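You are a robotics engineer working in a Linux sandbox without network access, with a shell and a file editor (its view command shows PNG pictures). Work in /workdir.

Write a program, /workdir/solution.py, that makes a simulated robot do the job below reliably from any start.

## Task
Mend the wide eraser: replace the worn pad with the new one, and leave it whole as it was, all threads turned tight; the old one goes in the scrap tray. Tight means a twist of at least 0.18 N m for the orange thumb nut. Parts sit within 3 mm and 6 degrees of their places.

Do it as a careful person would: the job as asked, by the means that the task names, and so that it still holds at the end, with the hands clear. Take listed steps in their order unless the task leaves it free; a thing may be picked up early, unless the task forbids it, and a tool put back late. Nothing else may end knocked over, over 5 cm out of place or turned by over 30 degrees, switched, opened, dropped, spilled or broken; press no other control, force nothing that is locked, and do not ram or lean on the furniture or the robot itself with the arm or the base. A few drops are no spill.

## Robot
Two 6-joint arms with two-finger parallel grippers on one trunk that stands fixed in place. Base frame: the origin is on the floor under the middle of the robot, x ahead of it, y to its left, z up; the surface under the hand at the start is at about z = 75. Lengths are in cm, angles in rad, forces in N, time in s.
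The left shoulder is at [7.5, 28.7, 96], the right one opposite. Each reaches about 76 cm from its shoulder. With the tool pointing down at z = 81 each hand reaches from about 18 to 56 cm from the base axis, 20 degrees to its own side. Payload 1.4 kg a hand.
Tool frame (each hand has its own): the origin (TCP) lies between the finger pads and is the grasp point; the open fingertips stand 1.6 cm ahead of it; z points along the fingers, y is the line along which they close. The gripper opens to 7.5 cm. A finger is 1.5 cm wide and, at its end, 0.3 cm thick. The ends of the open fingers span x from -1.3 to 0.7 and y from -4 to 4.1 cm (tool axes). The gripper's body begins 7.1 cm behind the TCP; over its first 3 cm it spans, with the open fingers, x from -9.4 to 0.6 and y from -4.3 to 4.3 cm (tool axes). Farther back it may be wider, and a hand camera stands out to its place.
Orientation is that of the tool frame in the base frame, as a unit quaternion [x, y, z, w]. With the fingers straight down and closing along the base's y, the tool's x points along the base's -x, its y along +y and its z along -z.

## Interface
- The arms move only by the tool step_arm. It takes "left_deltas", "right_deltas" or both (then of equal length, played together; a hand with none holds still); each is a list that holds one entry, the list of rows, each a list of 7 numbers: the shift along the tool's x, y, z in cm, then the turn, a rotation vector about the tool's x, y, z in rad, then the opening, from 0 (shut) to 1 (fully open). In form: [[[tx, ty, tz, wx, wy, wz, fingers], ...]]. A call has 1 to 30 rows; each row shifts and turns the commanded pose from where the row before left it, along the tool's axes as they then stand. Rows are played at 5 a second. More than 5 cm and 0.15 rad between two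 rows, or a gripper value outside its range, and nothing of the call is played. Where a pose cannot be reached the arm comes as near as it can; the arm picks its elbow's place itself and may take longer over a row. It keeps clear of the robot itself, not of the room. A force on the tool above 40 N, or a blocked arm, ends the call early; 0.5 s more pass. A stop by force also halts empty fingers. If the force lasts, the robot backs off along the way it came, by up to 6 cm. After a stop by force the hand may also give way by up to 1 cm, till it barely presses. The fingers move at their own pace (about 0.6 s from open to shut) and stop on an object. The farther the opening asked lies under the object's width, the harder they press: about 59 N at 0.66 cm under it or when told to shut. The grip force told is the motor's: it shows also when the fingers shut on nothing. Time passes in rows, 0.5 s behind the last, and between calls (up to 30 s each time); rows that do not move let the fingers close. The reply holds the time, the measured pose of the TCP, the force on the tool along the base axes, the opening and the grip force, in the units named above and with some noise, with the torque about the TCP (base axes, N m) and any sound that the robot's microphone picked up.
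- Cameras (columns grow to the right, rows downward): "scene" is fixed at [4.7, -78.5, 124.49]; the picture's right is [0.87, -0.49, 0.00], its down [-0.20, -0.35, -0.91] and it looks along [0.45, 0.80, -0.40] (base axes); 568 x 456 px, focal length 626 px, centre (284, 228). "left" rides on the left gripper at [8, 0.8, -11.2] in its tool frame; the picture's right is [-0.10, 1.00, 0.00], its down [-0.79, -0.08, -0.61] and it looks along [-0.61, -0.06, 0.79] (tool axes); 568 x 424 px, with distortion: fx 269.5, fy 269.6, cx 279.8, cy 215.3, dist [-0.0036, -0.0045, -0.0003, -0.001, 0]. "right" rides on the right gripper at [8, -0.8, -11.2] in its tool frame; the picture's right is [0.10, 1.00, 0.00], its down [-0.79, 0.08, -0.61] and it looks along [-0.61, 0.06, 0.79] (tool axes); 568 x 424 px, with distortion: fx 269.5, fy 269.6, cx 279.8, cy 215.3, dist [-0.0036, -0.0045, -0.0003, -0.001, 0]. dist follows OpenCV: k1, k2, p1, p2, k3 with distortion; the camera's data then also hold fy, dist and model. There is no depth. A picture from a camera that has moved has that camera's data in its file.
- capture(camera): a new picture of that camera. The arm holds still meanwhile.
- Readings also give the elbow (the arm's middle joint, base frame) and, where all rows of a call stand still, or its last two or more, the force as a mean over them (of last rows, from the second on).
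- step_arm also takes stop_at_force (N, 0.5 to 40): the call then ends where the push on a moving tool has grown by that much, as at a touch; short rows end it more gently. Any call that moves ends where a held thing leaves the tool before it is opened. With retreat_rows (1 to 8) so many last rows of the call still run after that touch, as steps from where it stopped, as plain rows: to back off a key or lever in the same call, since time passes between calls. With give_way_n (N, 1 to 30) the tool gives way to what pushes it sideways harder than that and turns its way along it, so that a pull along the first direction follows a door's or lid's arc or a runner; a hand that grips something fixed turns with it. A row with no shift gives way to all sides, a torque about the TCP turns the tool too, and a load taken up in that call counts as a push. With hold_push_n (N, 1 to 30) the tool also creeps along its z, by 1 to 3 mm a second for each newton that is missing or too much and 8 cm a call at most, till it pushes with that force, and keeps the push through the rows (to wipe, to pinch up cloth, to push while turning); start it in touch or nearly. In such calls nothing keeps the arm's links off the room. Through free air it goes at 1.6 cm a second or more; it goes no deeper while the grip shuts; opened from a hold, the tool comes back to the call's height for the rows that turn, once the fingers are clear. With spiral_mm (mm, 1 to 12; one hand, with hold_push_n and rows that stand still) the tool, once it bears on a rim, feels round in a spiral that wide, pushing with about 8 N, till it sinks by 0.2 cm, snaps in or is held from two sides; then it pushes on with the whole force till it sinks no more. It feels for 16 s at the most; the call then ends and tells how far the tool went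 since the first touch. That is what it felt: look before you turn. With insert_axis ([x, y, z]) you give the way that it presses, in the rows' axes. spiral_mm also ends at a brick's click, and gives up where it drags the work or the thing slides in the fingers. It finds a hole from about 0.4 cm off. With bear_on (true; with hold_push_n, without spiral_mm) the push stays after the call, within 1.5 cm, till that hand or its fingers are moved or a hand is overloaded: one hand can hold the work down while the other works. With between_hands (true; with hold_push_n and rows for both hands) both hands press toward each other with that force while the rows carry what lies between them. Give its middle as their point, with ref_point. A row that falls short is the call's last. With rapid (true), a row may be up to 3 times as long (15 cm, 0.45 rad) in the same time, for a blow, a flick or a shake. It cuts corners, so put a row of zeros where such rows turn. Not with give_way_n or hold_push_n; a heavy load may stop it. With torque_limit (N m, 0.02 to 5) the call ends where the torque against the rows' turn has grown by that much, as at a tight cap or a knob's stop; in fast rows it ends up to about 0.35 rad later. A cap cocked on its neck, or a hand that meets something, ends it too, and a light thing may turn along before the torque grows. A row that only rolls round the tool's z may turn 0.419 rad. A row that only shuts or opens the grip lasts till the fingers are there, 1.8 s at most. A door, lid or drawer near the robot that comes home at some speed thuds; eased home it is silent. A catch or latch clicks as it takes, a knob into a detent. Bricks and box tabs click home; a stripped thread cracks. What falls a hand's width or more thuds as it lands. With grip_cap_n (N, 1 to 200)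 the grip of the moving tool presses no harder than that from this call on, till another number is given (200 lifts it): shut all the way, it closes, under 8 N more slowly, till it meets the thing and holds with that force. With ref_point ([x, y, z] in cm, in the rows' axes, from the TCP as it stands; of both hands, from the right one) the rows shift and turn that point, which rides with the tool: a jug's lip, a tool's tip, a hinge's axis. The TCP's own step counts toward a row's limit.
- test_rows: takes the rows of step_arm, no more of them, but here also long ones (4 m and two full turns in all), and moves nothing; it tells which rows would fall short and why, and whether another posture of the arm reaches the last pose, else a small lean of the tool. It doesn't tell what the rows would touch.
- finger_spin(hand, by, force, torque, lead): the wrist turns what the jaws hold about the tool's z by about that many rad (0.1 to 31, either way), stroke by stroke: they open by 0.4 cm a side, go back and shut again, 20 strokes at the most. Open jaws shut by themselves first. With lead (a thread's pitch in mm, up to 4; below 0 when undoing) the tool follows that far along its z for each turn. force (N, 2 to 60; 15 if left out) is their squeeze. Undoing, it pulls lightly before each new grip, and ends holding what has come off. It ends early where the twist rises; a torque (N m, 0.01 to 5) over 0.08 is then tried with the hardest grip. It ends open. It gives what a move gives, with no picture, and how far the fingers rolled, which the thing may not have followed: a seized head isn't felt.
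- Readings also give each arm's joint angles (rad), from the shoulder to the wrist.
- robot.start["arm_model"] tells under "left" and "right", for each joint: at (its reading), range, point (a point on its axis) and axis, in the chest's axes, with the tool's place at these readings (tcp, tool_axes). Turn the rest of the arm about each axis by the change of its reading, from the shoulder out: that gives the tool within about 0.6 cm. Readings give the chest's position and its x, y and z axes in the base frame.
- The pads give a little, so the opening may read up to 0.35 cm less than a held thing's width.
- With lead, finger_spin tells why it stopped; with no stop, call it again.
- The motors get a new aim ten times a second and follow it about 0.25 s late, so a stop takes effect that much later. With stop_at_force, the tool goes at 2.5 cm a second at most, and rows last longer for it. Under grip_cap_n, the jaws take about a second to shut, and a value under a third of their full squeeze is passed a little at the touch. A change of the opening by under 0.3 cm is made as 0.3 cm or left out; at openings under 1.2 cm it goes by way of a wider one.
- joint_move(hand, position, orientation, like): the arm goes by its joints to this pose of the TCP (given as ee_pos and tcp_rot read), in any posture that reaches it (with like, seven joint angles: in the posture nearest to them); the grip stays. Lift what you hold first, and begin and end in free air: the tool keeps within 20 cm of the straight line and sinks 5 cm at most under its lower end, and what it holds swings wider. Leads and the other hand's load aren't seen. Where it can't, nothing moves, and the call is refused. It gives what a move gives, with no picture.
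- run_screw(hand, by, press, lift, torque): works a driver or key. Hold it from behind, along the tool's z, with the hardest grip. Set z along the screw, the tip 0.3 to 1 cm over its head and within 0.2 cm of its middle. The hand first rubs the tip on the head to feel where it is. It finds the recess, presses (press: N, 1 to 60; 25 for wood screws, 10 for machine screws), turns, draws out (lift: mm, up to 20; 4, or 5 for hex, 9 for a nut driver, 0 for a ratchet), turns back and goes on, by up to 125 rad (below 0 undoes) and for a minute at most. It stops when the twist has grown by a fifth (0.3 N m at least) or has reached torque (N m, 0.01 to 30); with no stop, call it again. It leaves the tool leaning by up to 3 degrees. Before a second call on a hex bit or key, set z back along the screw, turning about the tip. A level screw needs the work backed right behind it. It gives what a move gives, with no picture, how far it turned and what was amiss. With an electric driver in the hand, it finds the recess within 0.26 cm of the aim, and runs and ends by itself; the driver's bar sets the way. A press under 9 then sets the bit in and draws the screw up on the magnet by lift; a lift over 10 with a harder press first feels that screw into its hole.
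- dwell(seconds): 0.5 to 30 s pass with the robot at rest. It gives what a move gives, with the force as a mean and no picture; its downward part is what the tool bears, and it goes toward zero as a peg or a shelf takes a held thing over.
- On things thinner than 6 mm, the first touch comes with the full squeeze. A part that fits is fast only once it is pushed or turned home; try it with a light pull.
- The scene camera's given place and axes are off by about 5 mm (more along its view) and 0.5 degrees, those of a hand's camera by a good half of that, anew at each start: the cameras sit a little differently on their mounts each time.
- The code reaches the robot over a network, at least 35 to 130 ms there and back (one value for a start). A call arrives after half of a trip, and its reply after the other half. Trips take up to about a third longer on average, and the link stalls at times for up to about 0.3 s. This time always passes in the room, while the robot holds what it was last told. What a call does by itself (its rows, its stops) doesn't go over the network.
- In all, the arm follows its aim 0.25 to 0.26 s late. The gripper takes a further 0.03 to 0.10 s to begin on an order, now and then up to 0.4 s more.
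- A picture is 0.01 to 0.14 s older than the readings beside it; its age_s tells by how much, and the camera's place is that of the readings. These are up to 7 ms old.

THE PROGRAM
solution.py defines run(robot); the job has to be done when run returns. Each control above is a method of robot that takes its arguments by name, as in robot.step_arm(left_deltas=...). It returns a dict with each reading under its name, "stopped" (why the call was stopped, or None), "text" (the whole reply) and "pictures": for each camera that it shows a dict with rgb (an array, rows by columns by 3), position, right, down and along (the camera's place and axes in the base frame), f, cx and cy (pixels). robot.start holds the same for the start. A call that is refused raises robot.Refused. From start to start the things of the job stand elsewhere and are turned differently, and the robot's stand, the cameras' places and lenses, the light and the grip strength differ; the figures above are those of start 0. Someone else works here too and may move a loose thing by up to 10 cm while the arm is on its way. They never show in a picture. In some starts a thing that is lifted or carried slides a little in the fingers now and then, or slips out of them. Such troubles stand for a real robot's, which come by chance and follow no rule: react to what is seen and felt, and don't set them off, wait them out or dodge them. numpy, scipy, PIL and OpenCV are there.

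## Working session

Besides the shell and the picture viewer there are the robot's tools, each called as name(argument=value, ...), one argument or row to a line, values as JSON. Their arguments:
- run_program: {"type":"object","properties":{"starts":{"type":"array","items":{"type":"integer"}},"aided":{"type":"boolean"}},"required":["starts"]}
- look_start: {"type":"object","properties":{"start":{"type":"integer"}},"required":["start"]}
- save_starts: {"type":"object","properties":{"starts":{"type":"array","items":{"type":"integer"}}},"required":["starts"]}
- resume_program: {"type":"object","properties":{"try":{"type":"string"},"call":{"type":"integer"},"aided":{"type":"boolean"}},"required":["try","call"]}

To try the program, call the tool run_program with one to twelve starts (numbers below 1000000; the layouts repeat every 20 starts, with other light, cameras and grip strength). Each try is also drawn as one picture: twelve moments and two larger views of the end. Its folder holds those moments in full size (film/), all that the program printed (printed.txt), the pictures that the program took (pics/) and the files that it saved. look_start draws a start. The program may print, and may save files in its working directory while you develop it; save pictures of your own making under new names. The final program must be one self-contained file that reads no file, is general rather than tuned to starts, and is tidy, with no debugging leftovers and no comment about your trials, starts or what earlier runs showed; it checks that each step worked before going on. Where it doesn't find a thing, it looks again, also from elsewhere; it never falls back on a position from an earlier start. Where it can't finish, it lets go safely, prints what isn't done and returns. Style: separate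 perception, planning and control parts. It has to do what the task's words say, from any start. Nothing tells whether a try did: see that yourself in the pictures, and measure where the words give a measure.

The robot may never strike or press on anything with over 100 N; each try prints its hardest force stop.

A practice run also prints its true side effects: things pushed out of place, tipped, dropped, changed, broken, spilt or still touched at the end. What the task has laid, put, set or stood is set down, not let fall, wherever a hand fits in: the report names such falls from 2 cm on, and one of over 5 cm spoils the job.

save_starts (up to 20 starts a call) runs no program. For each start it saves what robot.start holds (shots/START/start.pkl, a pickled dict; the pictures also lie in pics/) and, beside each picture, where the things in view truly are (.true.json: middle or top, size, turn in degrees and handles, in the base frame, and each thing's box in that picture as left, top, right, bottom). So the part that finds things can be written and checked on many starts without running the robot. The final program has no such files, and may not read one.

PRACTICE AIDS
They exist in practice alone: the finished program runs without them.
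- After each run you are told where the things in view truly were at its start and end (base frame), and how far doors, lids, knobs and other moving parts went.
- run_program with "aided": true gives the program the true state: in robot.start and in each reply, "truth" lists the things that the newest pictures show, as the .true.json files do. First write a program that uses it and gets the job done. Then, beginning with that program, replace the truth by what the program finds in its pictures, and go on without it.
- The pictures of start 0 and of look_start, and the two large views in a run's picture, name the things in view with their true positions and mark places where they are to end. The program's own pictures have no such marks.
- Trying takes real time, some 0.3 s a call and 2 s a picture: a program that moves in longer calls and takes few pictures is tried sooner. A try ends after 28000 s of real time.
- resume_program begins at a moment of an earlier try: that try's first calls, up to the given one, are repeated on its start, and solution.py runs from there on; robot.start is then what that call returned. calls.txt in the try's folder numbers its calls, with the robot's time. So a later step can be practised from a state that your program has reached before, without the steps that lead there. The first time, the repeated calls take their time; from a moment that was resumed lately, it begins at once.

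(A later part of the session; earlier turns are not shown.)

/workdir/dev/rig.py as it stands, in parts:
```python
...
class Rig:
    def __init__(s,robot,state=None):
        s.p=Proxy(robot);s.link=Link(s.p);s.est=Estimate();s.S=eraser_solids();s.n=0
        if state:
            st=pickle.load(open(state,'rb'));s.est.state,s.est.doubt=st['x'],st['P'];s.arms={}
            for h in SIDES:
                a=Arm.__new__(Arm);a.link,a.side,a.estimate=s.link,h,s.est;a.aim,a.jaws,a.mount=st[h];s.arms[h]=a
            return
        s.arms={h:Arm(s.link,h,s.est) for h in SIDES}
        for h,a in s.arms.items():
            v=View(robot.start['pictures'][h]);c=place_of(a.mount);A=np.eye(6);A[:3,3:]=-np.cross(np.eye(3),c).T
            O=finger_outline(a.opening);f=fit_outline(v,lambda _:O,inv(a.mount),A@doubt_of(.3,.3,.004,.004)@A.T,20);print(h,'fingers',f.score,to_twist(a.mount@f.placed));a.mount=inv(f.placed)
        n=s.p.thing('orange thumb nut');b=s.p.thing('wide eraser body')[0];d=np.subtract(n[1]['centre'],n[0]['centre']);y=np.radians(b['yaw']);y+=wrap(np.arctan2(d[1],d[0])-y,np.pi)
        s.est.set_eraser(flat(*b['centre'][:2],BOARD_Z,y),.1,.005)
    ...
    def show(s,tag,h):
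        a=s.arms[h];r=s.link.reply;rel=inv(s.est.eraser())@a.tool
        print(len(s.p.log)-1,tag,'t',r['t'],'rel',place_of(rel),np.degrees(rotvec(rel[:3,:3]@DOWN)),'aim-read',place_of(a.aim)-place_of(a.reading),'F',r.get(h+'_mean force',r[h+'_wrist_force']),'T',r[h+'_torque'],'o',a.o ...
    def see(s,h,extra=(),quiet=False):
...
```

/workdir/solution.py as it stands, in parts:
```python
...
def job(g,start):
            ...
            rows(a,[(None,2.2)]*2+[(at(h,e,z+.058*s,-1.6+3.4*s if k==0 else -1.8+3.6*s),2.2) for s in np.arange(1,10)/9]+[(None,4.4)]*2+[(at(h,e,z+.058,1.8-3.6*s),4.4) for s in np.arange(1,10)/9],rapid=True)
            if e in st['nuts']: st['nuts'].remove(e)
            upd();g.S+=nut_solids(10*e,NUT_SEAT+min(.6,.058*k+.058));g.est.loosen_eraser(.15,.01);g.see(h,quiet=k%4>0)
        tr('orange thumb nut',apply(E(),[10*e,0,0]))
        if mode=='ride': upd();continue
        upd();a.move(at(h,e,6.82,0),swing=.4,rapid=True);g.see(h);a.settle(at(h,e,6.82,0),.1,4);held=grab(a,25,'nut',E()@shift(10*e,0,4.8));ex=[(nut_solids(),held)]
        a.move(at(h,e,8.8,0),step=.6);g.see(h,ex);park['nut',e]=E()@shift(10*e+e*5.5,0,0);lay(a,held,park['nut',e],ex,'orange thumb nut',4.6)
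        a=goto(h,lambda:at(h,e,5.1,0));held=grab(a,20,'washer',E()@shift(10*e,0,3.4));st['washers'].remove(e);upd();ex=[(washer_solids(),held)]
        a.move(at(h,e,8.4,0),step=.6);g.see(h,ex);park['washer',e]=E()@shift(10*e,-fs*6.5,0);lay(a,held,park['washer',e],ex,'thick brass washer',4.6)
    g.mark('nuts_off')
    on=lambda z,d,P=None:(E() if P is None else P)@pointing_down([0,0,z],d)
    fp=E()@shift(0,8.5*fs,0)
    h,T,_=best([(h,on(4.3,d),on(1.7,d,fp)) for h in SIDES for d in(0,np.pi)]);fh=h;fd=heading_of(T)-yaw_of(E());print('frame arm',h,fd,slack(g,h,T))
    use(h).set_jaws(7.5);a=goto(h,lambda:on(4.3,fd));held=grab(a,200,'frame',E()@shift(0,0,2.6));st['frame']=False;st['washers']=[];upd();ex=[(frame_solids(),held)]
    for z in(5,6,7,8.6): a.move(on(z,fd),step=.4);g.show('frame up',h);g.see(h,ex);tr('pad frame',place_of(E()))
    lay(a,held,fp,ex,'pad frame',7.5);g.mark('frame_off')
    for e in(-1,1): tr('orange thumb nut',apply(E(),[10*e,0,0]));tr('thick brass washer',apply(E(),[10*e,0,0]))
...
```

```bash
cd /workdir; f=runs/013_start13/printed.txt; wc $f; sed -E 's/aim-read/ar/; s/None//; s/TRUTH/TR/; s/thick brass //; s/orange thumb //; s/ +/ /g; s/\[ /[/g; s/real [0-9]+//' $f | grep -v "^ see" | cut -c1-175 | head -150
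```

```text
  346  6977 37915 runs/013_start13/printed.txt
left fingers 0.9263764344401275 [0.3 0.07 0.03 0. 0. -0. ]
right fingers 0.8554973073771234 [0.56 0.04 -0.11 0. 0. -0. ]
frame side -1
20 undo t 28.1 rel [-9.99 -0.03 6.15] [0.03 -0.21 -41.19] ar [0.03 0.01 0.07] F [-1.2, 0.3, -0.5] T [0.11, 0.12, -0.13] o 2.45 56.4 
21 undo t 29.0 rel [-10.04 -0.16 6.16] [-0.03 -0.05 -39.28] ar [0.17 -0.02 0.06] F [-1.3, 0.7, 0.4] T [-0.08, -0.09, -0.15] o 2.45 55.9 
22 undo t 29.9 rel [-10.12 -0.17 6.18] [0.05 -0.2 -37.12] ar [0.18 -0.09 0.04] F [-0.2, 0.5, -0.8] T [0.05, 0.0, 0.02] o 2.45 55.9 
23 undo t 30.8 rel [-10.13 -0.17 6.18] [-0.09 -0.1 -35.37] ar [0.19 -0.1 0.04] F [-3.9, 1.9, -0.9] T [-0.2, -0.17, -0.15] o 2.45 56.3 
24 undo t 31.7 rel [-10. -0.24 6.19] [-0.08 -0.04 -33.14] ar [0.24 0.03 0.03] F [-0.5, 0.9, -0.8] T [-0.01, -0.05, -0.06] o 2.45 56.3 
25 undo t 32.7 rel [-10.12 -0.2 6.19] [-0.57 -0.07 -31.02] ar [0.21 -0.09 0.01] F [-2.4, 2.9, 0.1] T [-0.17, -0.19, -0.09] o 2.45 55.8 
 TR nut ([31.3, 18.0, 81.4], 41.0, 0, [80.7, 82.2]) body ([34.3, 8.5, 78.8], -72.0) 
54 grip nut t 113.0 rel [-10.03 -0.03 6.84] [-0.15 0.25 47.56] ar [-0.1 0.09 -0.17] F [0.36, -0.15, 0.17] T [-0.01, 0.03, -0.02] o 2.48 21.3 
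 TR nut ([29.6, 22.8, 83.5], 39.0, 0, [82.7, 84.2]) body ([34.3, 8.5, 78.8], -72.0) 
60 laid nut t 119.8 rel [-15.21 0.11 2.26] [-0.01 0.03 47.49] ar [-0.26 0.24 -0.57] F [-0.2, -0.1, 2.1] T [-0.11, -0.07, 0.03] o 2.48 21.7 
 z 0.22442076176982084
 TR nut ([30.0, 22.9, 76.6], 39.0, 0, [75.9, 77.4]) body ([34.2, 7.6, 78.8], -71.0) 
75 grip washer t 134.5 rel [-9.88 -0.06 5.17] [-0.18 -0.28 45.31] ar [-0.15 0.28 -0.4 ] F [-0.66, -0.15, 0.94] T [0.0, -0.04, -0.01] o 2.09 16.6 
 TR washer ([37.4, 18.7, 82.9], -71.0, 0, [82.5, 83.3]) body ([34.3, 7.7, 78.8], -71.0) 
81 laid washer t 141.7 rel [-9.63 6.47 1.7 ] [0.12 -0.71 45.11] ar [-0.16 0.28 -0.27] F [-0.4, -0.7, 0.3] T [-0.01, 0.02, 0.01] o 2.09 16.3 
 z -0.06711797078203574
 TR washer ([37.7, 18.7, 76.3], -71.0, 0, [75.9, 76.7]) body ([34.3, 7.7, 78.8], -71.0) 
106 undo t 180.6 rel [10.02 -0.01 6.17] [-0.15 -0.21 11.15] ar [0. 0.02 0.05] F [-0.9, -0.1, -1.6] T [0.0, 0.05, -0.07] o 2.45 56.5 
107 undo t 181.4 rel [10.01 -0.03 6.14] [-0.13 -0.01 12.74] ar [0.02 0.02 0.08] F [-0.6, -0.8, -0.5] T [0.0, 0.1, -0.07] o 2.45 56.1 
108 undo t 182.2 rel [10.01 -0.1 6.16] [-0.16 -0.14 14.75] ar [0.08 0.04 0.06] F [-0.7, -0.9, -2.0] T [0.01, 0.06, -0.11] o 2.45 55.8 
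109 undo t 183.0 rel [10.02 -0.01 6.18] [-0.15 -0.1 16.28] ar [-0. 0.02 0.04] F [-0.6, -0.2, -1.3] T [0.0, 0.08, -0.08] o 2.45 55.9 
110 undo t 183.8 rel [9.99 -0.04 6.18] [-0.15 -0.06 18.59] ar [0.04 0. 0.04] F [-0.8, -1.0, -1.8] T [-0.04, 0.06, -0.04] o 2.45 56.2 
111 undo t 184.6 rel [10.03 -0.04 6.18] [-0.24 -0.07 21.31] ar [0.03 0.04 0.04] F [-1.7, 0.2, -1.4] T [-0.07, 0.08, -0.08] o 2.45 55.9 
 TR nut ([40.0, -3.6, 81.4], 72.0, 0, [80.7, 82.2]) body ([35.4, 5.3, 78.8], -63.0) 
140 grip nut t 280.2 rel [9.97 -0.02 6.76] [-0.27 0.06 102.03] ar [0.04 0.03 -0.01] F [0.09, 0.1, 0.09] T [0.01, -0.02, 0.0] o 2.48 21.6 
 TR nut ([42.2, -8.6, 82.8], 72.0, 1, [82.1, 83.6]) body ([35.4, 5.3, 78.8], -63.0) 
146 laid nut t 286.5 rel [15.42 0.05 1.93] [0.09 -0.4 101.75] ar [-0.05 -0.07 -0.33] F [-0.5, 0.1, 1.0] T [-0.02, 0.0, -0.02] o 2.48 21.8 
 z -0.027851957500345748
 TR nut ([42.6, -8.5, 76.6], 72.0, 0, [75.9, 77.4]) body ([35.4, 5.3, 78.8], -63.0) 
159 grip washer t 299.2 rel [10.02 0.04 5.07] [0.27 -0.03 101.11] ar [-0.09 -0.08 -0.22] F [0.65, 0.59, 0.75] T [-0.01, 0.04, 0.04] o 2.09 16.0 
 TR washer ([44.2, -1.6, 81.7], -63.0, 1, [81.2, 82.1]) body ([35.4, 5.3, 78.8], -63.0) 
165 laid washer t 306.2 rel [10.13 6.63 1.83] [0.3 -0.27 100.9 ] ar [-0.12 0.07 -0.51] F [-2.1, -2.3, 0.8] T [-0.02, -0.01, -0.02] o 2.09 17.0 
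 z 0.15615158819979058
 TR washer ([45.4, -0.8, 76.3], -64.0, 0, [75.9, 76.7]) body ([35.4, 5.3, 78.8], -63.0) 
MARK nuts_off 168 t 309.0
frame arm left 0.0 0.5787785112430475
184 grip frame t 329.8 rel [0.04 -0.08 4.31] [0.01 -0.11 -0.11] ar [-0.19 0.29 -0.39] F [-0.24, 0.28, 0.67] T [-0.05, -0.01, -0.02] o 5.26 55.8 
185 frame up t 331.0 rel [0.04 -0.07 4.75] [-0.08 0.24 -0.11] ar [0.04 0.07 0.24] F [1.9, -0.4, -2.7] T [-0.05, 0.0, -0.02] o 5.26 55.3 
 TR pad frame ([35.5, 5.2, 79.3], -63.0, 0, [78.8, 79.8]) body ([35.4, 5.3, 78.8], -63.0) 
187 frame up t 332.4 rel [0. -0.02 5.24] [-0.32 0.77 -0.1 ] ar [0.01 0.02 0.74] F [-0.1, 0.0, -2.7] T [0.04, 0.01, -0.01] o 5.26 55.6 
 TR pad frame ([35.4, 5.2, 79.8], -63.0, 1, [79.2, 80.3]) body ([35.4, 5.3, 78.8], -63.0) 
189 frame up t 333.9 rel [-0.01 0.04 6.37] [-0.27 0.51 -0.08] ar [-0.04 -0.01 0.61] F [0.1, -1.0, -1.6] T [0.0, -0.01, 0.03] o 5.26 55.7 
 TR pad frame ([35.4, 5.3, 80.9], -63.0, 1, [80.3, 81.4]) body ([35.4, 5.3, 78.8], -63.0) 
191 frame up t 335.5 rel [0.02 0.06 7.9 ] [-0.3 0.76 -0.08] ar [-0.07 -0. 0.68] F [0.1, -0.4, -3.2] T [-0.01, 0.0, -0.04] o 5.26 56.2 
 TR pad frame ([35.4, 5.2, 82.4], -63.0, 1, [81.8, 83.0]) body ([35.4, 5.3, 78.8], -63.0) 
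 TR pad frame ([27.9, 1.7, 82.0], -63.0, 0, [81.6, 82.5]) body ([35.4, 5.3, 78.8], -63.0) 
196 laid pad frame t 342.1 rel [-0.11 -8.5 1.84] [-0.22 -0.29 -0.16] ar [-0.23 0.14 -0.48] F [0.2, 0.4, 1.9] T [-0.02, 0.1, 0.02] o 5.26 55.2 
 z 0.13315357378088777
 TR pad frame ([27.9, 1.6, 76.3], -63.0, 0, [75.9, 76.7]) body ([35.4, 5.3, 78.8], -63.0) 
MARK frame_off 199 t 344.7
 TR nut ([30.0, 22.9, 76.6], 39.0, 0, [75.9, 77.4]) body ([35.4, 5.3, 78.8], -63.0) 
 TR washer ([37.7, 18.7, 76.3], -71.0, 0, [75.9, 76.7]) body ([35.4, 5.3, 78.8], -63.0) 
 TR nut ([42.6, -8.5, 76.6], 72.0, 0, [75.9, 77.4]) body ([35.4, 5.3, 78.8], -63.0) 
 TR washer ([45.4, -0.8, 76.3], -64.0, 0, [75.9, 76.7]) body ([35.4, 5.3, 78.8], -63.0) 
worn slack 0.5109090879926239
213 grip worn t 365.3 rel [0.01 -0.01 4.71] [-0.11 -0.09 179.97] ar [-0.09 0.03 -0.11] F [-0.09, -0.07, 0.26] T [-0.08, 0.0, 0.01] o 3.74 15.0 
214 worn up t 367.5 rel [0.18 -0.11 8.25] [-0.66 0.83 179.86] ar [0.02 0.2 0.66] F [-0.4, 0.0, 0.5] T [0.03, -0.04, 0.0] o 3.74 14.4 
 TR worn pad ([35.3, 5.1, 83.1], -63.0, 1, [81.6, 84.7]) body ([35.4, 5.3, 78.8], -63.0) 
 TR worn pad ([43.1, -22.0, 83.1], -167.0, 1, [81.6, 84.7]) body ([35.4, 5.3, 78.8], -63.0) 
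219 laid worn pad t 375.5 rel [27.88 -5.14 2.87] [0.3 -0.13 75.42] ar [0.01 -0.02 -0.32] F [-2.9, -0.6, 2.1] T [-0.02, 0.0, -0.02] o 3.74 15.0 
 z -0.030552613785630456
 TR worn pad ([43.6, -21.9, 77.8], -167.0, 0, [76.3, 79.4]) body ([35.4, 5.3, 78.8], -63.0) 
MARK worn_off 225 t 382.4
241 grip new pad t 402.0 rel [0.09 9.16 2.41] [-0.1 -0.16 -42.86] ar [-0.19 0. -0.17] F [0.51, -0.31, 0.04] T [0.01, -0.04, -0.01] o 3.74 14.4 
 above [-0.04 0. 3.37]
 TR new pad ([35.2, 5.5, 80.7], 117.0, 0, [79.1, 82.3]) body ([35.4, 5.3, 78.8], -63.0) 
251 down new pad t 412.6 rel [0.11 -0.15 5.11] [0.15 -0.33 0.05] ar [-0.28 0.18 -0.93] F [-0.5, 0.1, 2.0] T [0.0, 0.09, 0.03] o 3.74 13.8 
 at [0.09 -0.06 2.7 ]
 TR new pad ([35.2, 5.4, 80.0], 117.0, 1, [78.5, 81.6]) body ([35.4, 5.3, 78.8], -63.0) 
253 spiral t 419.4 rel [0.07 -0.13 5.14] [0.08 -0.35 -0.12] ar [-0.28 0.16 -1.12] F [-1.6, 1.2, 3.8] T [-0.03, 0.08, 0.0] o 3.74 14.2 
 at [0.05 -0.04 2.73]
 TR new pad ([35.2, 5.4, 80.0], 117.0, 1, [78.5, 81.6]) body ([35.4, 5.3, 78.8], -63.0) 
255 seat new pad t 422.1 rel [0.08 -0.15 5.17] [0.11 -0.33 -0.29] ar [-0.28 0.16 -1.03] F [-1.9, 0.8, 2.2] T [0.01, 0.04, 0.0] o 3.74 14.1 
 at [0.06 -0.06 2.76]
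 TR new pad ([35.2, 5.4, 80.0], 117.0, 1, [78.5, 81.6]) body ([35.4, 5.3, 78.8], -63.0) 
 TR new pad ([35.4, 5.3, 79.8], 119.0, 6, [78.1, 81.6]) body ([35.4, 5.3, 78.8], -63.0) 
MARK new_in 259 t 426.5
277 grip pad frame t 447.3 rel [-0.02 -8.56 1.78] [-0.31 -0.32 0.06] ar [-0.44 0.59 -0.59] F [0.08, -0.53, 1.94] T [-0.09, 0.06, 0.01] o 5.26 56.3 
 above [0.01 0.02 6.26]
 TR pad frame ([35.3, 5.1, 82.7], -63.0, 0, [82.3, 83.1]) body ([35.4, 5.3, 78.8], -63.0) 
292 down pad frame t 461.0 rel [0.19 -0.02 7.15] [0.1 -0.59 -0.44] ar [-0.24 0.27 -0.29] F [-3.1, 2.5, -1.1] T [-0.04, -0.02, -0.04] o 5.26 55.9 
 at [0.07 0.05 5.37]
 TR pad frame ([35.4, 5.2, 81.7], -63.0, 0, [81.2, 82.1]) body ([35.4, 5.2, 78.8], -63.0) 
294 seat pad frame t 463.6 rel [0.05 0.04 4.28] [-0.03 -0.39 -0.19] ar [-0.26 0.15 -0.39] F [2.1, -1.2, 3.3] T [0.02, 0.12, 0.02] o 5.26 56.2 
 at [-0.08 0.1 2.5 ]
 TR pad frame ([35.3, 5.2, 78.9], -63.0, 0, [78.5, 79.3]) body ([35.4, 5.2, 78.8], -63.0) 
 TR pad frame ([35.3, 5.2, 78.9], -63.0, 0, [78.5, 79.3]) body ([35.4, 5.2, 78.8], -63.0) 
MARK frame_on 298 t 466.7
 TR nut ([30.0, 22.9, 76.6], 39.0, 0, [75.9, 77.4]) body ([35.4, 5.2, 78.8], -63.0) 
 TR washer ([37.7, 18.7, 76.3], -71.0, 0, [75.9, 76.7]) body ([35.4, 5.2, 78.8], -63.0) 
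 TR nut ([42.6, -8.5, 76.6], 72.0, 0, [75.9, 77.4]) body ([35.4, 5.2, 78.8], -63.0) 
 TR washer ([45.4, -0.8, 76.3], -64.0, 0, [75.9, 76.7]) body ([35.4, 5.2, 78.8], -63.0) 
316 grip washer t 484.5 rel [-10.85 8.08 1.64] [-0.09 -0.2 43.35] ar [-0.46 0.14 -0.33] F [0.15, -0.02, 0.81] T [-0.01, 0.05, -0.01] o 2.09 16.1 
 above [-0.01 0.05 6.21]
 TR washer ([30.8, 14.3, 82.5], -83.0, 0, [82.1, 82.9]) body ([35.4, 5.2, 78.8], -63.0) 
324 down washer t 492.4 rel [-9.94 0.11 6.77] [-0.25 -0.4 30.89] ar [-0.32 0.24 -0.3 ] F [0.7, 0.5, -0.1] T [-0.03, 0.04, 0.01] o 2.09 16.5 
 at [0.09 0. 5.13]
 TR washer ([30.8, 14.2, 81.4], -83.0, 1, [81.0, 81.9]) body ([35.4, 5.2, 78.8], -63.0) 
326 seat washer t 494.5 rel [-9.87 0.09 5.03] [-0.35 -0.08 31.03] ar [-0.33 0.3 -0.49] F [2.8, 0.1, 2.8] T [0.0, -0.02, -0.01] o 2.09 16.6 
 at [0.16 -0.03 3.39]
 TR washer ([30.8, 14.2, 79.7], -82.0, 0, [79.3, 80.1]) body ([35.4, 5.2, 78.8], -63.0) 
 TR washer ([30.4, 13.6, 79.7], -81.0, 0, [79.3, 80.1]) body ([35.2, 4.8, 78.8], -62.0) 
345 grip nut t 513.2 rel [-18.11 3.96 1.98] [-0.15 0.14 45.09] ar [-0.26 0.22 -0.06] F [-0.74, -0.03, -0.16] T [0.02, -0.01, 0.02] o 2.48 20.2 
 above [0.03 -0.04 6.26]
 TR nut ([30.2, 13.4, 82.9], 78.0, 0, [82.1, 83.6]) body ([35.2, 4.8, 78.8], -62.0) 
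354 down nut t 522.6 rel [-9.92 -0.06 7.8 ] [-0.39 -0.06 85.1 ] ar [-0.3 0.13 -1.06] F [0.2, 0.8, 5.9] T [0.07, 0.01, -0.01] o 2.48 20.9 
 at [0.07 -0.08 5.83]
 TR nut ([30.2, 13.4, 82.4], 78.0, 0, [81.7, 83.2]) body ([35.2, 4.8, 78.8], -62.0) 
356 spiral t 529.7 rel [-9.89 -0.05 7.8 ] [-0.79 0.06 85.23] ar [-0.31 0.18 -1.26] F [-0.9, 2.0, 7.6] T [0.04, -0.04, -0.01] o 2.48 20.4 
 at [0.11 -0.08 5.82]
 TR nut ([30.2, 13.3, 82.4], 78.0, 1, [81.7, 83.2]) body ([35.2, 4.8, 78.8], -62.0) 
358 seat nut t 531.1 rel [-9.9 -0.03 7.8 ] [-0.85 0.08 85.35] ar [-0.32 0.17 -1.52] F [-0.6, 1.6, 9.5] T [0.06, -0.11, 0.03] o 2.48 20.2 
 at [0.1 -0.07 5.82]
 TR nut ([30.2, 13.3, 82.4], 78.0, 1, [81.7, 83.2]) body ([35.2, 4.8, 78.8], -62.0) 
MARK screw-1 361 t 533.9
363 stroke 0 t 538.1 rel [-9.78 0.46 6.74] [0.05 0.02 -74.54] ar [-0.49 -0.01 -0.1 ] F [2.2, -1.6, -0.7] T [0.05, 0.01, 0.02] o 2.2 0.1 
 TR nut ([22.4, 4.9, 76.6], -69.0, 180, [75.9, 77.4]) body ([35.2, 4.7, 78.8], -62.0) 
369 stroke 1 t 549.5 rel [-9.82 0.25 6.55] [-0.18 0.01 -75.03] ar [-0.3 0.05 0.02] F [1.6, -1.2, 0.7] T [0.03, -0.02, 0.04] o 2.2 0.0 
 TR nut ([22.4, 4.9, 76.6], -69.0, 180, [75.9, 77.4]) body ([35.2, 4.7, 78.8], -62.0) 
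375 stroke 2 t 558.4 rel [-9.86 0.31 6.47] [-0.05 0.09 -75.07] ar [-0.33 -0.01 0.05] F [1.1, -1.2, -1.0] T [0.03, -0.03, 0.03] o 2.2 0.1 
 TR nut ([22.4, 4.9, 76.6], -69.0, 180, [75.9, 77.4]) body ([35.2, 4.7, 78.8], -62.0) 
381 stroke 3 t 567.3 rel [-9.73 0.24 6.39] [-0.07 0.06 -75.05] ar [-0.34 0.13 0.07] F [2.2, -1.2, 0.1] T [0.01, -0.01, 0.03] o 2.2 0.0 
 TR nut ([22.4, 4.9, 76.6], -69.0, 180, [75.9, 77.4]) body ([35.2, 4.7, 78.8], -62.0) 
387 stroke 4 t 576.6 rel [-9.78 0.28 6.47] [0.04 0.09 -74.76] ar [-0.34 0.07 -0.07] F [0.6, -1.3, 0.4] T [0.02, 0.03, 0.04] o 2.2 0.0 
 TR nut ([22.4, 4.9, 76.6], -69.0, 180, [75.9, 77.4]) body ([35.2, 4.7, 78.8], -62.0) 
393 stroke 5 t 585.5 rel [-9.73 0.14 6.31] [-0.31 0.14 -75.2 ] ar [-0.25 0.17 0.03] F [2.4, -1.4, 0.1] T [0.0, -0.01, 0.07] o 2.2 0.2 
 TR nut ([22.4, 4.9, 76.6], -69.0, 180, [75.9, 77.4]) body ([35.2, 4.7, 78.8], -62.0) 
399 stroke 6 t 594.4 rel [-9.7 0.27 6.2 ] [-0.25 0.02 -74.85] ar [-0.38 0.14 0.08] F [0.2, 0.1, 0.4] T [0.03, 0.01, 0.04] o 2.2 0.2 
 TR nut ([22.4, 4.9, 76.6], -69.0, 180, [75.9, 77.4]) body ([35.2, 4.7, 78.8], -62.0) 
405 stroke 7 t 603.3 rel [-9.91 0.3 6.19] [-0.16 0.11 -75.42] ar [-0.3 -0.05 0.04] F [2.6, -1.0, -0.8] T [0.04, 0.04, 0.02] o 2.2 0.1 
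 TR nut ([22.4, 4.9, 76.6], -69.0, 180, [75.9, 77.4]) body ([35.2, 4.7, 78.8], -62.0) 
411 stroke 8 t 612.1 rel [-9.74 0.27 6.27] [-0.02 -0.09 -74.84] ar [-0.35 0.11 -0.1 ] F [1.9, -1.3, 0.0] T [-0.01, -0.03, 0.0] o 2.2 0.1 
 TR nut ([22.4, 4.9, 76.6], -69.0, 180, [75.9, 77.4]) body ([35.2, 4.7, 78.8], -62.0) 
417 stroke 9 t 624.7 rel [-9.77 0.18 6.08] [-0.33 0.14 -75.15] ar [-0.26 0.12 0.05] F [0.0, -0.8, -0.3] T [0.02, 0.01, 0.04] o 2.2 0.0 
 TR nut ([22.4, 4.9, 76.6], -69.0, 180, [75.9, 77.4]) body ([35.2, 4.7, 78.8], -62.0) 
423 stroke 10 t 637.2 rel [-9.74 0.24 6.04] [-0.33 0.14 -75.06] ar [-0.33 0.12 0.08] F [1.9, -1.9, -0.7] T [-0.02, 0.02, 0.06] o 2.2 0.1 
 TR nut ([22.4, 4.9, 76.6], -69.0, 180, [75.9, 77.4]) body ([35.2, 4.7, 78.8], -62.0) 
429 stroke 11 t 650.2 rel [-9.8 0.17 6.18] [-0.22 0.2 -74.74] ar [-0.23 0.1 -0.05] F [0.9, -1.0, 0.2] T [0.01, 0.0, 0.04] o 2.2 0.1 
 TR nut ([22.4, 4.9, 76.6], -69.0, 180, [75.9, 77.4]) body ([35.2, 4.7, 78.8], -62.0) 
435 stroke 12 t 662.8 rel [-9.75 0.11 6.19] [-0.23 0.18 -74.56] ar [-0.21 0.17 -0.06] F [0.5, -0.7, -0.1] T [-0.02, -0.02, 0.03] o 2.2 0.0 
 TR nut ([22.4, 4.9, 76.6], -69.0, 180, [75.9, 77.4]) body ([35.2, 4.7, 78.8], -62.0) 
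441 stroke 13 t 675.4 rel [-9.65 0.13 6.16] [-0.34 0.09 -74.69] ar [-0.27 0.25 -0.03] F [2.2, -1.1, -1.0] T [0.01, 0.01, 0.07] o 2.2 0.0 
 TR nut ([22.4, 4.9, 76.6], -69.0, 180, [75.9, 77.4]) body ([35.2, 4.7, 78.8], -62.0) 
447 stroke 14 t 688.0 rel [-9.65 0.19 6.2 ] [-0.29 0.23 -74.54] ar [-0.32 0.22 -0.08] F [0.7, -1.1, 0.7] T [0.02, -0.02, 0.05] o 2.2 0.0 
 TR nut ([22.4, 4.9, 76.6], -69.0, 180, [75.9, 77.4]) body ([35.2, 4.7, 78.8], -62.0) 
453 stroke 15 t 700.6 rel [-9.68 0.19 6.29] [-0.18 0.03 -74.55] ar [-0.31 0.2 -0.16] F [2.4, -1.7, 0.1] T [0.01, 0.04, 0.04] o 2.2 0.1 
 TR nut ([22.4, 4.9, 76.6], -69.0, 180, [75.9, 77.4]) body ([35.2, 4.7, 78.8], -62.0) 
```

View /workdir/runs/013_start13/film.png

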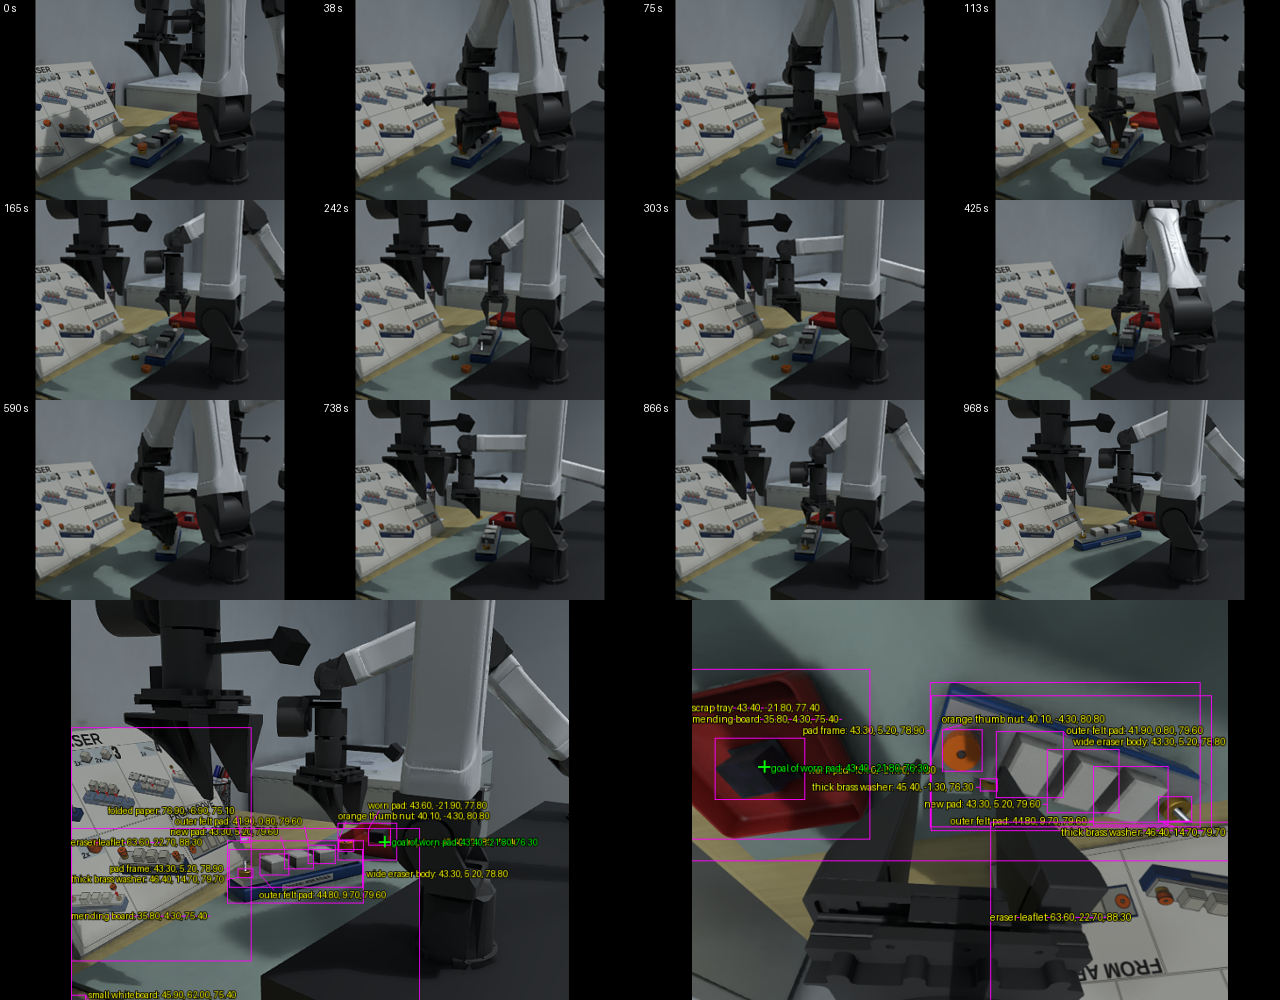

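```bash
cd /workdir; cat > dev/short.sh <<'EOF'
sed -E 's/aim-read/ar/; s/None//; s/TRUTH/TR/; s/thick brass //; s/orange thumb //; s/ +/ /g; s/\[ /[/g; s/real [0-9]+//; s/stops so far.*//' $1
EOF
sh dev/short.sh runs/013_start13/printed.txt | grep -v "^ see" | cut -c1-165 | sed -n '151,230p' | grep -v "stroke [2-6] " | awk 'NR<30 || NR%2==0'; echo ======; sh dev/short.sh runs/013_start1/printed.txt | grep -v "^ see\|undo" | cut -c1-200 | head -36
```

```text
479 grip washer t 736.2 rel [9.87 6.71 2.21] [0.63 -0.93 98.29] ar [-0.07 -0.17 -0.25] F [0.68, 0.6, 0.04] T [-0.04, -0.02, -0.03] o 2.09 16.3 
 above [0.04 0.01 6.36]
 TR washer ([40.1, -4.2, 82.7], -66.0, 0, [82.3, 83.1]) body ([35.2, 4.7, 78.8], -62.0) 
 off on purpose [0.05 0.17 6.32]
492 down washer t 747.9 rel [10.21 0.76 7.95] [0.58 -0.96 99.22] ar [-0.05 0.01 -0.74] F [1.4, 0.5, 3.7] T [-0.04, 0.07, 0.02] o 2.05 16.7 
 at [0.16 0.33 5.74]
 TR washer ([40.3, -4.1, 82.1], -66.0, 0, [81.7, 82.5]) body ([35.2, 4.7, 78.8], -62.0) 
494 spiral t 754.9 rel [10.04 0.67 7.95] [0.84 -0.93 99.23] ar [0.01 -0.07 -0.91] F [-0.4, -0.3, 3.0] T [-0.02, 0.02, -0.02] o 2.05 16.7 
 at [-0.01 0.24 5.74]
 TR washer ([40.3, -4.1, 82.1], -66.0, 0, [81.7, 82.5]) body ([35.2, 4.7, 78.8], -62.0) 
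496 seat washer t 757.1 rel [10.1 1. 7.1] [2.27 -1.6 99.05] ar [-0.27 -0.24 -2.01] F [-2.4, -0.5, 7.2] T [-0.06, 0.07, 0.02] o 2.09 17.3 
 at [0.02 0.62 4.88]
 TR washer ([40.5, -3.8, 81.7], -62.0, 50, [80.4, 83.0]) body ([35.2, 4.7, 78.8], -62.0) 
 TR washer ([42.0, -3.0, 79.7], -61.0, 180, [79.3, 80.1]) body ([35.2, 4.7, 78.8], -62.0) 
515 grip nut t 776.9 rel [15.12 0.08 1.78] [0. 0.15 91.96] ar [0.1 0.06 -0.01] F [-0.78, -0.77, 0.04] T [0.02, -0.03, 0.01] o 2.45 21.3 
 above [0.03 -0.03 6.35]
 TR nut ([39.8, -4.2, 83.0], 137.0, 1, [82.2, 83.8]) body ([35.2, 4.7, 78.8], -62.0) 
 off on purpose [0. 0.28 6.32]
526 down nut t 788.5 rel [10.05 0.33 7.51] [0.11 -0.39 156. ] ar [0.05 -0.16 -0.75] F [0.9, 1.4, 5.9] T [0.02, 0.06, -0.02] o 2.45 21.3 
 at [-0.06 0.47 5.74]
 TR nut ([40.1, -3.9, 82.4], 137.0, 1, [81.7, 83.2]) body ([35.2, 4.7, 78.8], -62.0) 
528 spiral t 795.6 rel [9.96 0.26 7.53] [0.24 -0.66 155.96] ar [0.08 -0.17 -0.94] F [-1.2, 0.4, 4.5] T [0.01, 0.07, -0.01] o 2.45 21.0 
 at [-0.16 0.42 5.76]
 TR nut ([40.2, -3.9, 82.4], 137.0, 1, [81.7, 83.2]) body ([35.2, 4.7, 78.8], -61.0) 
530 seat nut t 797.2 rel [9.98 0.29 7.52] [0.26 -0.65 155.99] ar [0.05 -0.14 -1.45] F [0.0, 0.1, 4.8] T [-0.03, 0.13, -0.04] o 2.45 21.0 
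 at [-0.13 0.45 5.74]
 TR nut ([40.2, -3.9, 82.4], 137.0, 1, [81.7, 83.2]) body ([35.2, 4.7, 78.8], -61.0) 
MARK screw1 533 t 800.4
535 stroke 0 t 805.4 rel [9.82 -0.13 6.24] [-0.45 -0.05 -3.43] ar [0.2 -0.1 0.41] F [1.9, 2.3, 0.2] T [0.01, -0.04, 0.06] o 2.48 31.8 
 TR nut ([39.8, -4.3, 81.4], -68.0, 0, [80.6, 82.1]) body ([35.2, 4.6, 78.8], -62.0) 
 TR nut ([39.7, -4.3, 81.3], 87.0, 0, [80.6, 82.1]) body ([35.1, 4.6, 78.8], -63.0) 
 TR nut ([39.8, -4.4, 81.2], 37.0, 1, [80.5, 82.0]) body ([35.3, 4.6, 78.8], -63.0) 
 TR nut ([39.7, -4.4, 81.1], -14.0, 0, [80.3, 81.9]) body ([35.2, 4.6, 78.8], -63.0) 
577 stroke 7 t 895.7 rel [9.8 -0.07 5.84] [-0.12 -0.05 -3.65] ar [0.15 -0.15 0.4 ] F [2.9, 2.4, -0.1] T [-0.18, 0.06, 0.05] o 2.48 32.4 
583 stroke 8 t 908.4 rel [9.91 -0.29 5.79] [-0.48 -0.12 -3.55] ar [0.29 0.05 0.4 ] F [1.3, 0.8, 1.0] T [-0.11, -0.09, 0.05] o 2.48 31.9 
589 stroke 9 t 924.8 rel [9.93 -0.28 5.56] [-0.22 -0.11 -3.97] ar [0.27 0.06 0.59] F [1.8, 1.9, -1.4] T [-0.07, -0.01, 0.03] o 2.48 32.1 
595 stroke 10 t 940.0 rel [9.78 -0.25 5.6 ] [-0.26 0. 89.12] ar [0. 0. 0.] F [-1.3, -1.4, -0.6] T [-0.02, -0.04, -0.16] o 2.48 28.2 stopped in row 17 (right hand): t
598 tight t 945.5 rel [9.82 -0.13 5.62] [-0.33 0.11 88.76] ar [0.21 -0.09 -0.59] F [2.5, 1.7, 2.5] T [0.16, -0.13, 0.07] o 2.45 55.0 
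600 tight t 947.1 rel [9.82 -0.13 5.58] [-0.24 0.16 87.34] ar [0.21 -0.1 -0.56] F [-0.1, 0.0, 2.4] T [0.05, -0.13, 0.13] o 2.45 54.0 
602 tight t 948.0 rel [9.82 -0.13 5.59] [-0.25 0.14 85.95] ar [0.21 -0.1 -0.56] F [0.8, 0.7, 2.9] T [0.07, -0.17, 0.16] o 2.45 54.8 
604 tight t 949.7 rel [9.82 -0.15 5.59] [-0.18 0.16 82.92] ar [0.23 -0.09 -0.56] F [-0.7, -0.8, 1.2] T [-0.2, -0.07, 0.15] o 2.45 54.0 
606 tight t 950.6 rel [9.8 -0.14 5.58] [-0.3 0.08 81.64] ar [0.23 -0.11 -0.55] F [-0.2, -0.7, 1.9] T [0.03, -0.03, 0.19] o 2.45 54.6 
608 tight t 952.2 rel [9.9 -0.11 5.55] [-0.05 0.07 78.73] ar [0.15 -0.03 -0.53] F [-0.7, -1.1, 0.7] T [-0.16, -0.09, 0.16] o 2.45 54.9 
610 tight t 953.1 rel [9.89 -0.07 5.56] [-0.12 -0.12 77.23] ar [0.13 -0.06 -0.54] F [-0.8, -0.5, 1.5] T [0.01, -0.01, 0.17] o 2.45 54.9 
612 tight t 954.7 rel [9.87 -0.01 5.56] [-0.11 0. 74. ] ar [0.08 -0.11 -0.54] F [0.4, 0.7, 3.4] T [-0.15, 0.0, 0.2] o 2.45 54.4 
614 tight t 955.6 rel [9.84 -0.01 5.59] [-0.01 0.05 72.85] ar [0.09 -0.14 -0.57] F [2.6, 1.8, 3.7] T [-0.26, -0.12, 0.18] o 2.45 54.8 
616 tight t 957.2 rel [9.82 0.06 5.59] [-0.15 -0.05 69.98] ar [0.05 -0.19 -0.57] F [0.8, 1.9, 1.7] T [-0.19, -0.04, 0.16] o 2.45 54.4 
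618 tight t 958.2 rel [9.87 0.05 5.58] [-0.07 -0.02 68.03] ar [0.03 -0.14 -0.56] F [0.3, 0.8, 1.1] T [-0.21, -0.04, 0.11] o 2.45 54.4 
620 tight t 959.8 rel [9.96 -0.04 5.58] [0.08 -0.09 65.39] ar [0.07 -0.01 -0.56] F [2.0, 1.2, 2.4] T [-0.22, 0.16, 0.08] o 2.45 53.6 
622 tight t 960.7 rel [9.97 -0.06 5.57] [-0.04 -0.17 64.24] ar [0.08 0.01 -0.55] F [0.6, 0.7, 2.6] T [-0.08, -0.01, 0.14] o 2.45 54.2 
624 tight t 962.3 rel [10.03 -0.1 5.59] [-0.02 -0.04 61.38] ar [0.08 0.07 -0.57] F [0.5, 1.2, 2.0] T [-0.19, 0.05, 0.17] o 2.45 54.2 
626 tight t 963.2 rel [10.06 -0.11 5.57] [0.02 -0.17 59.77] ar [0.08 0.11 -0.54] F [2.2, 1.0, 1.9] T [-0.14, -0.01, 0.19] o 2.45 54.3 
======
left fingers 0.9375951839861606 [0.4 -0.42 -0.03 -0. 0. 0. ]
right fingers 0.8403747927831596 [0.1 -0.03 -0.38 -0. 0. 0. ]
frame side 1
 TR nut ([33.7, -1.2, 81.4], 56.0, 0, [80.7, 82.2]) body ([30.7, -10.8, 78.8], -107.0) 
55 grip nut t 117.1 rel [-10.02 -0.04 6.69] [-0.2 0.04 153.64] ar [-0.18 -0.09 -0.27] F [0.49, 0.34, 0.43] T [0.02, -0.04, 0.0] o 2.48 21.1 
 TR nut ([35.2, 4.1, 83.4], 56.0, 1, [82.6, 84.2]) body ([30.7, -10.7, 78.8], -107.0) 
61 laid nut t 123.3 rel [-15.62 0.06 2.45] [0.14 0.06 153.57] ar [-0.11 -0.05 -0.91] F [0.1, 0.0, 0.5] T [-0.03, 0.03, 0.01] o 2.48 20.6 
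 z 0.5510373800749448
 TR nut ([35.2, 4.2, 76.6], 56.0, 0, [75.9, 77.4]) body ([30.7, -10.7, 78.8], -107.0) 
76 grip washer t 139.3 rel [-9.91 -0. 5.02] [0.02 0.46 152.96] ar [0.04 -0.07 -0.25] F [0.26, 0.55, 0.64] T [-0.07, -0.06, -0.07] o 2.1 16.4 
 TR washer ([27.4, 0.5, 82.9], -107.0, 0, [82.4, 83.3]) body ([30.7, -10.8, 78.8], -107.0) 
82 laid washer t 148.1 rel [-9.97 -6.42 1.71] [0.08 0.42 152.89] ar [-0.13 -0.06 -0.44] F [0.6, 2.8, 2.1] T [-0.05, 0.06, -0.04] o 2.1 15.8 
 z 0.0823980217025877
 TR washer ([27.5, 0.8, 76.3], -107.0, 0, [75.9, 76.7]) body ([30.8, -10.9, 78.8], -107.0) 
 TR nut ([27.5, -20.6, 81.4], -4.0, 0, [80.7, 82.2]) body ([30.4, -11.1, 78.8], -107.0) 
136 grip nut t 285.6 rel [9.97 0.04 6.82] [0.06 0.06 129.75] ar [0.04 -0.13 0.01] F [-0.67, -0.6, -0.13] T [0.0, -0.02, -0.04] o 2.5 21.3 
 TR nut ([25.8, -25.5, 83.1], -3.0, 1, [82.4, 83.9]) body ([30.4, -11.0, 78.8], -107.0) 
142 laid nut t 291.9 rel [15.25 0.04 2.14] [0.31 -0.3 129.61] ar [-0.04 -0.22 -0.48] F [-0.6, -0.7, 5.9] T [0.17, -0.09, -0.01] o 2.5 21.2 
 z 0.11718737574872762
 TR nut ([26.1, -25.6, 76.6], -3.0, 0, [75.9, 77.4]) body ([30.3, -10.2, 78.8], -108.0) 
156 grip washer t 305.7 rel [9.7 -0.19 5.11] [0.62 0.99 129.98] ar [0.06 -0.57 -0.21] F [-0.12, 1.07, 1.35] T [-0.05, 0.03, -0.01] o 2.08 16.2 
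 TR washer ([20.9, -17.9, 82.7], -111.0, 0, [82.2, 83.1]) body ([30.4, -10.5, 78.8], -108.0) 
162 laid washer t 313.1 rel [9.54 -6.63 1.75] [0.81 0.63 129.65] ar [-0.11 -0.19 -0.4 ] F [0.4, 0.0, 6.3] T [-0.09, 0.0, -0.01] o 2.08 16.3 
 z 0.034468489678943115
 TR washer ([21.1, -17.7, 76.3], -112.0, 0, [75.9, 76.7]) body ([30.5, -10.6, 78.8], -107.0) 
MARK nuts_off 165 t 315.6
frame arm right 3.141592653589793 0.8896572054808277
180 grip frame t 331.7 rel [0.04 -0.04 4.15] [-0.16 0. 179.82] ar [0.02 -0.22 -0.09] F [0.05, 0.12, 0.88] T [-0.01, 0.07, -0.04] o 5.42 53.8 
181 frame up t 333.4 rel [0.1 -0.12 4.62] [-0.74 0.43 179.67] ar [0.14 0.06 0.39] F [-0.3, -0.6, -1.8] T [-0.02, -0.03, -0.02] o 5.25 53.8 
 TR pad frame ([30.5, -10.6, 79.2], -107.0, 0, [78.8, 79.7]) body ([30.5, -10.6, 78.8], -107.0) 
183 frame up t 334.9 rel [0.13 -0.07 5.44] [-0.8 0.47 179.68] ar [0.1 0.1 0.58] F [-0.8, 0.3, -2.6] T [0.04, -0.06, -0.02] o 5.25 53.7 
 TR pad frame ([30.4, -10.6, 80.0], -107.0, 0, [79.6, 80.5]) body ([30.5, -10.6, 78.8], -107.0) 
185 frame up t 336.4 rel [0.11 -0.11 6.45] [-0.87 0.48 179.68] ar [0.13 0.07 0.57] F [-0.2, 0.2, -2.1] T [0.04, -0.04, -0.01] o 5.25 53.8 
 TR pad frame ([30.4, -10.6, 81.1], -107.0, 0, [80.6, 81.5]) body ([30.5, -10.6, 78.8], -107.0) 
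187 frame up t 338.1 rel [0.12 -0.15 7.97] [-1.17 0.71 179.84] ar [0.17 0.07 0.65] F [-1.1, -2.3, -2.7] T [0.01, -0.03, 0.02] o 5.25 54.0 
 TR pad frame ([30.4, -10.6, 82.6], -107.0, 0, [82.1, 83.1]) body ([30.5, -10.6, 78.8], -107.0) 
```

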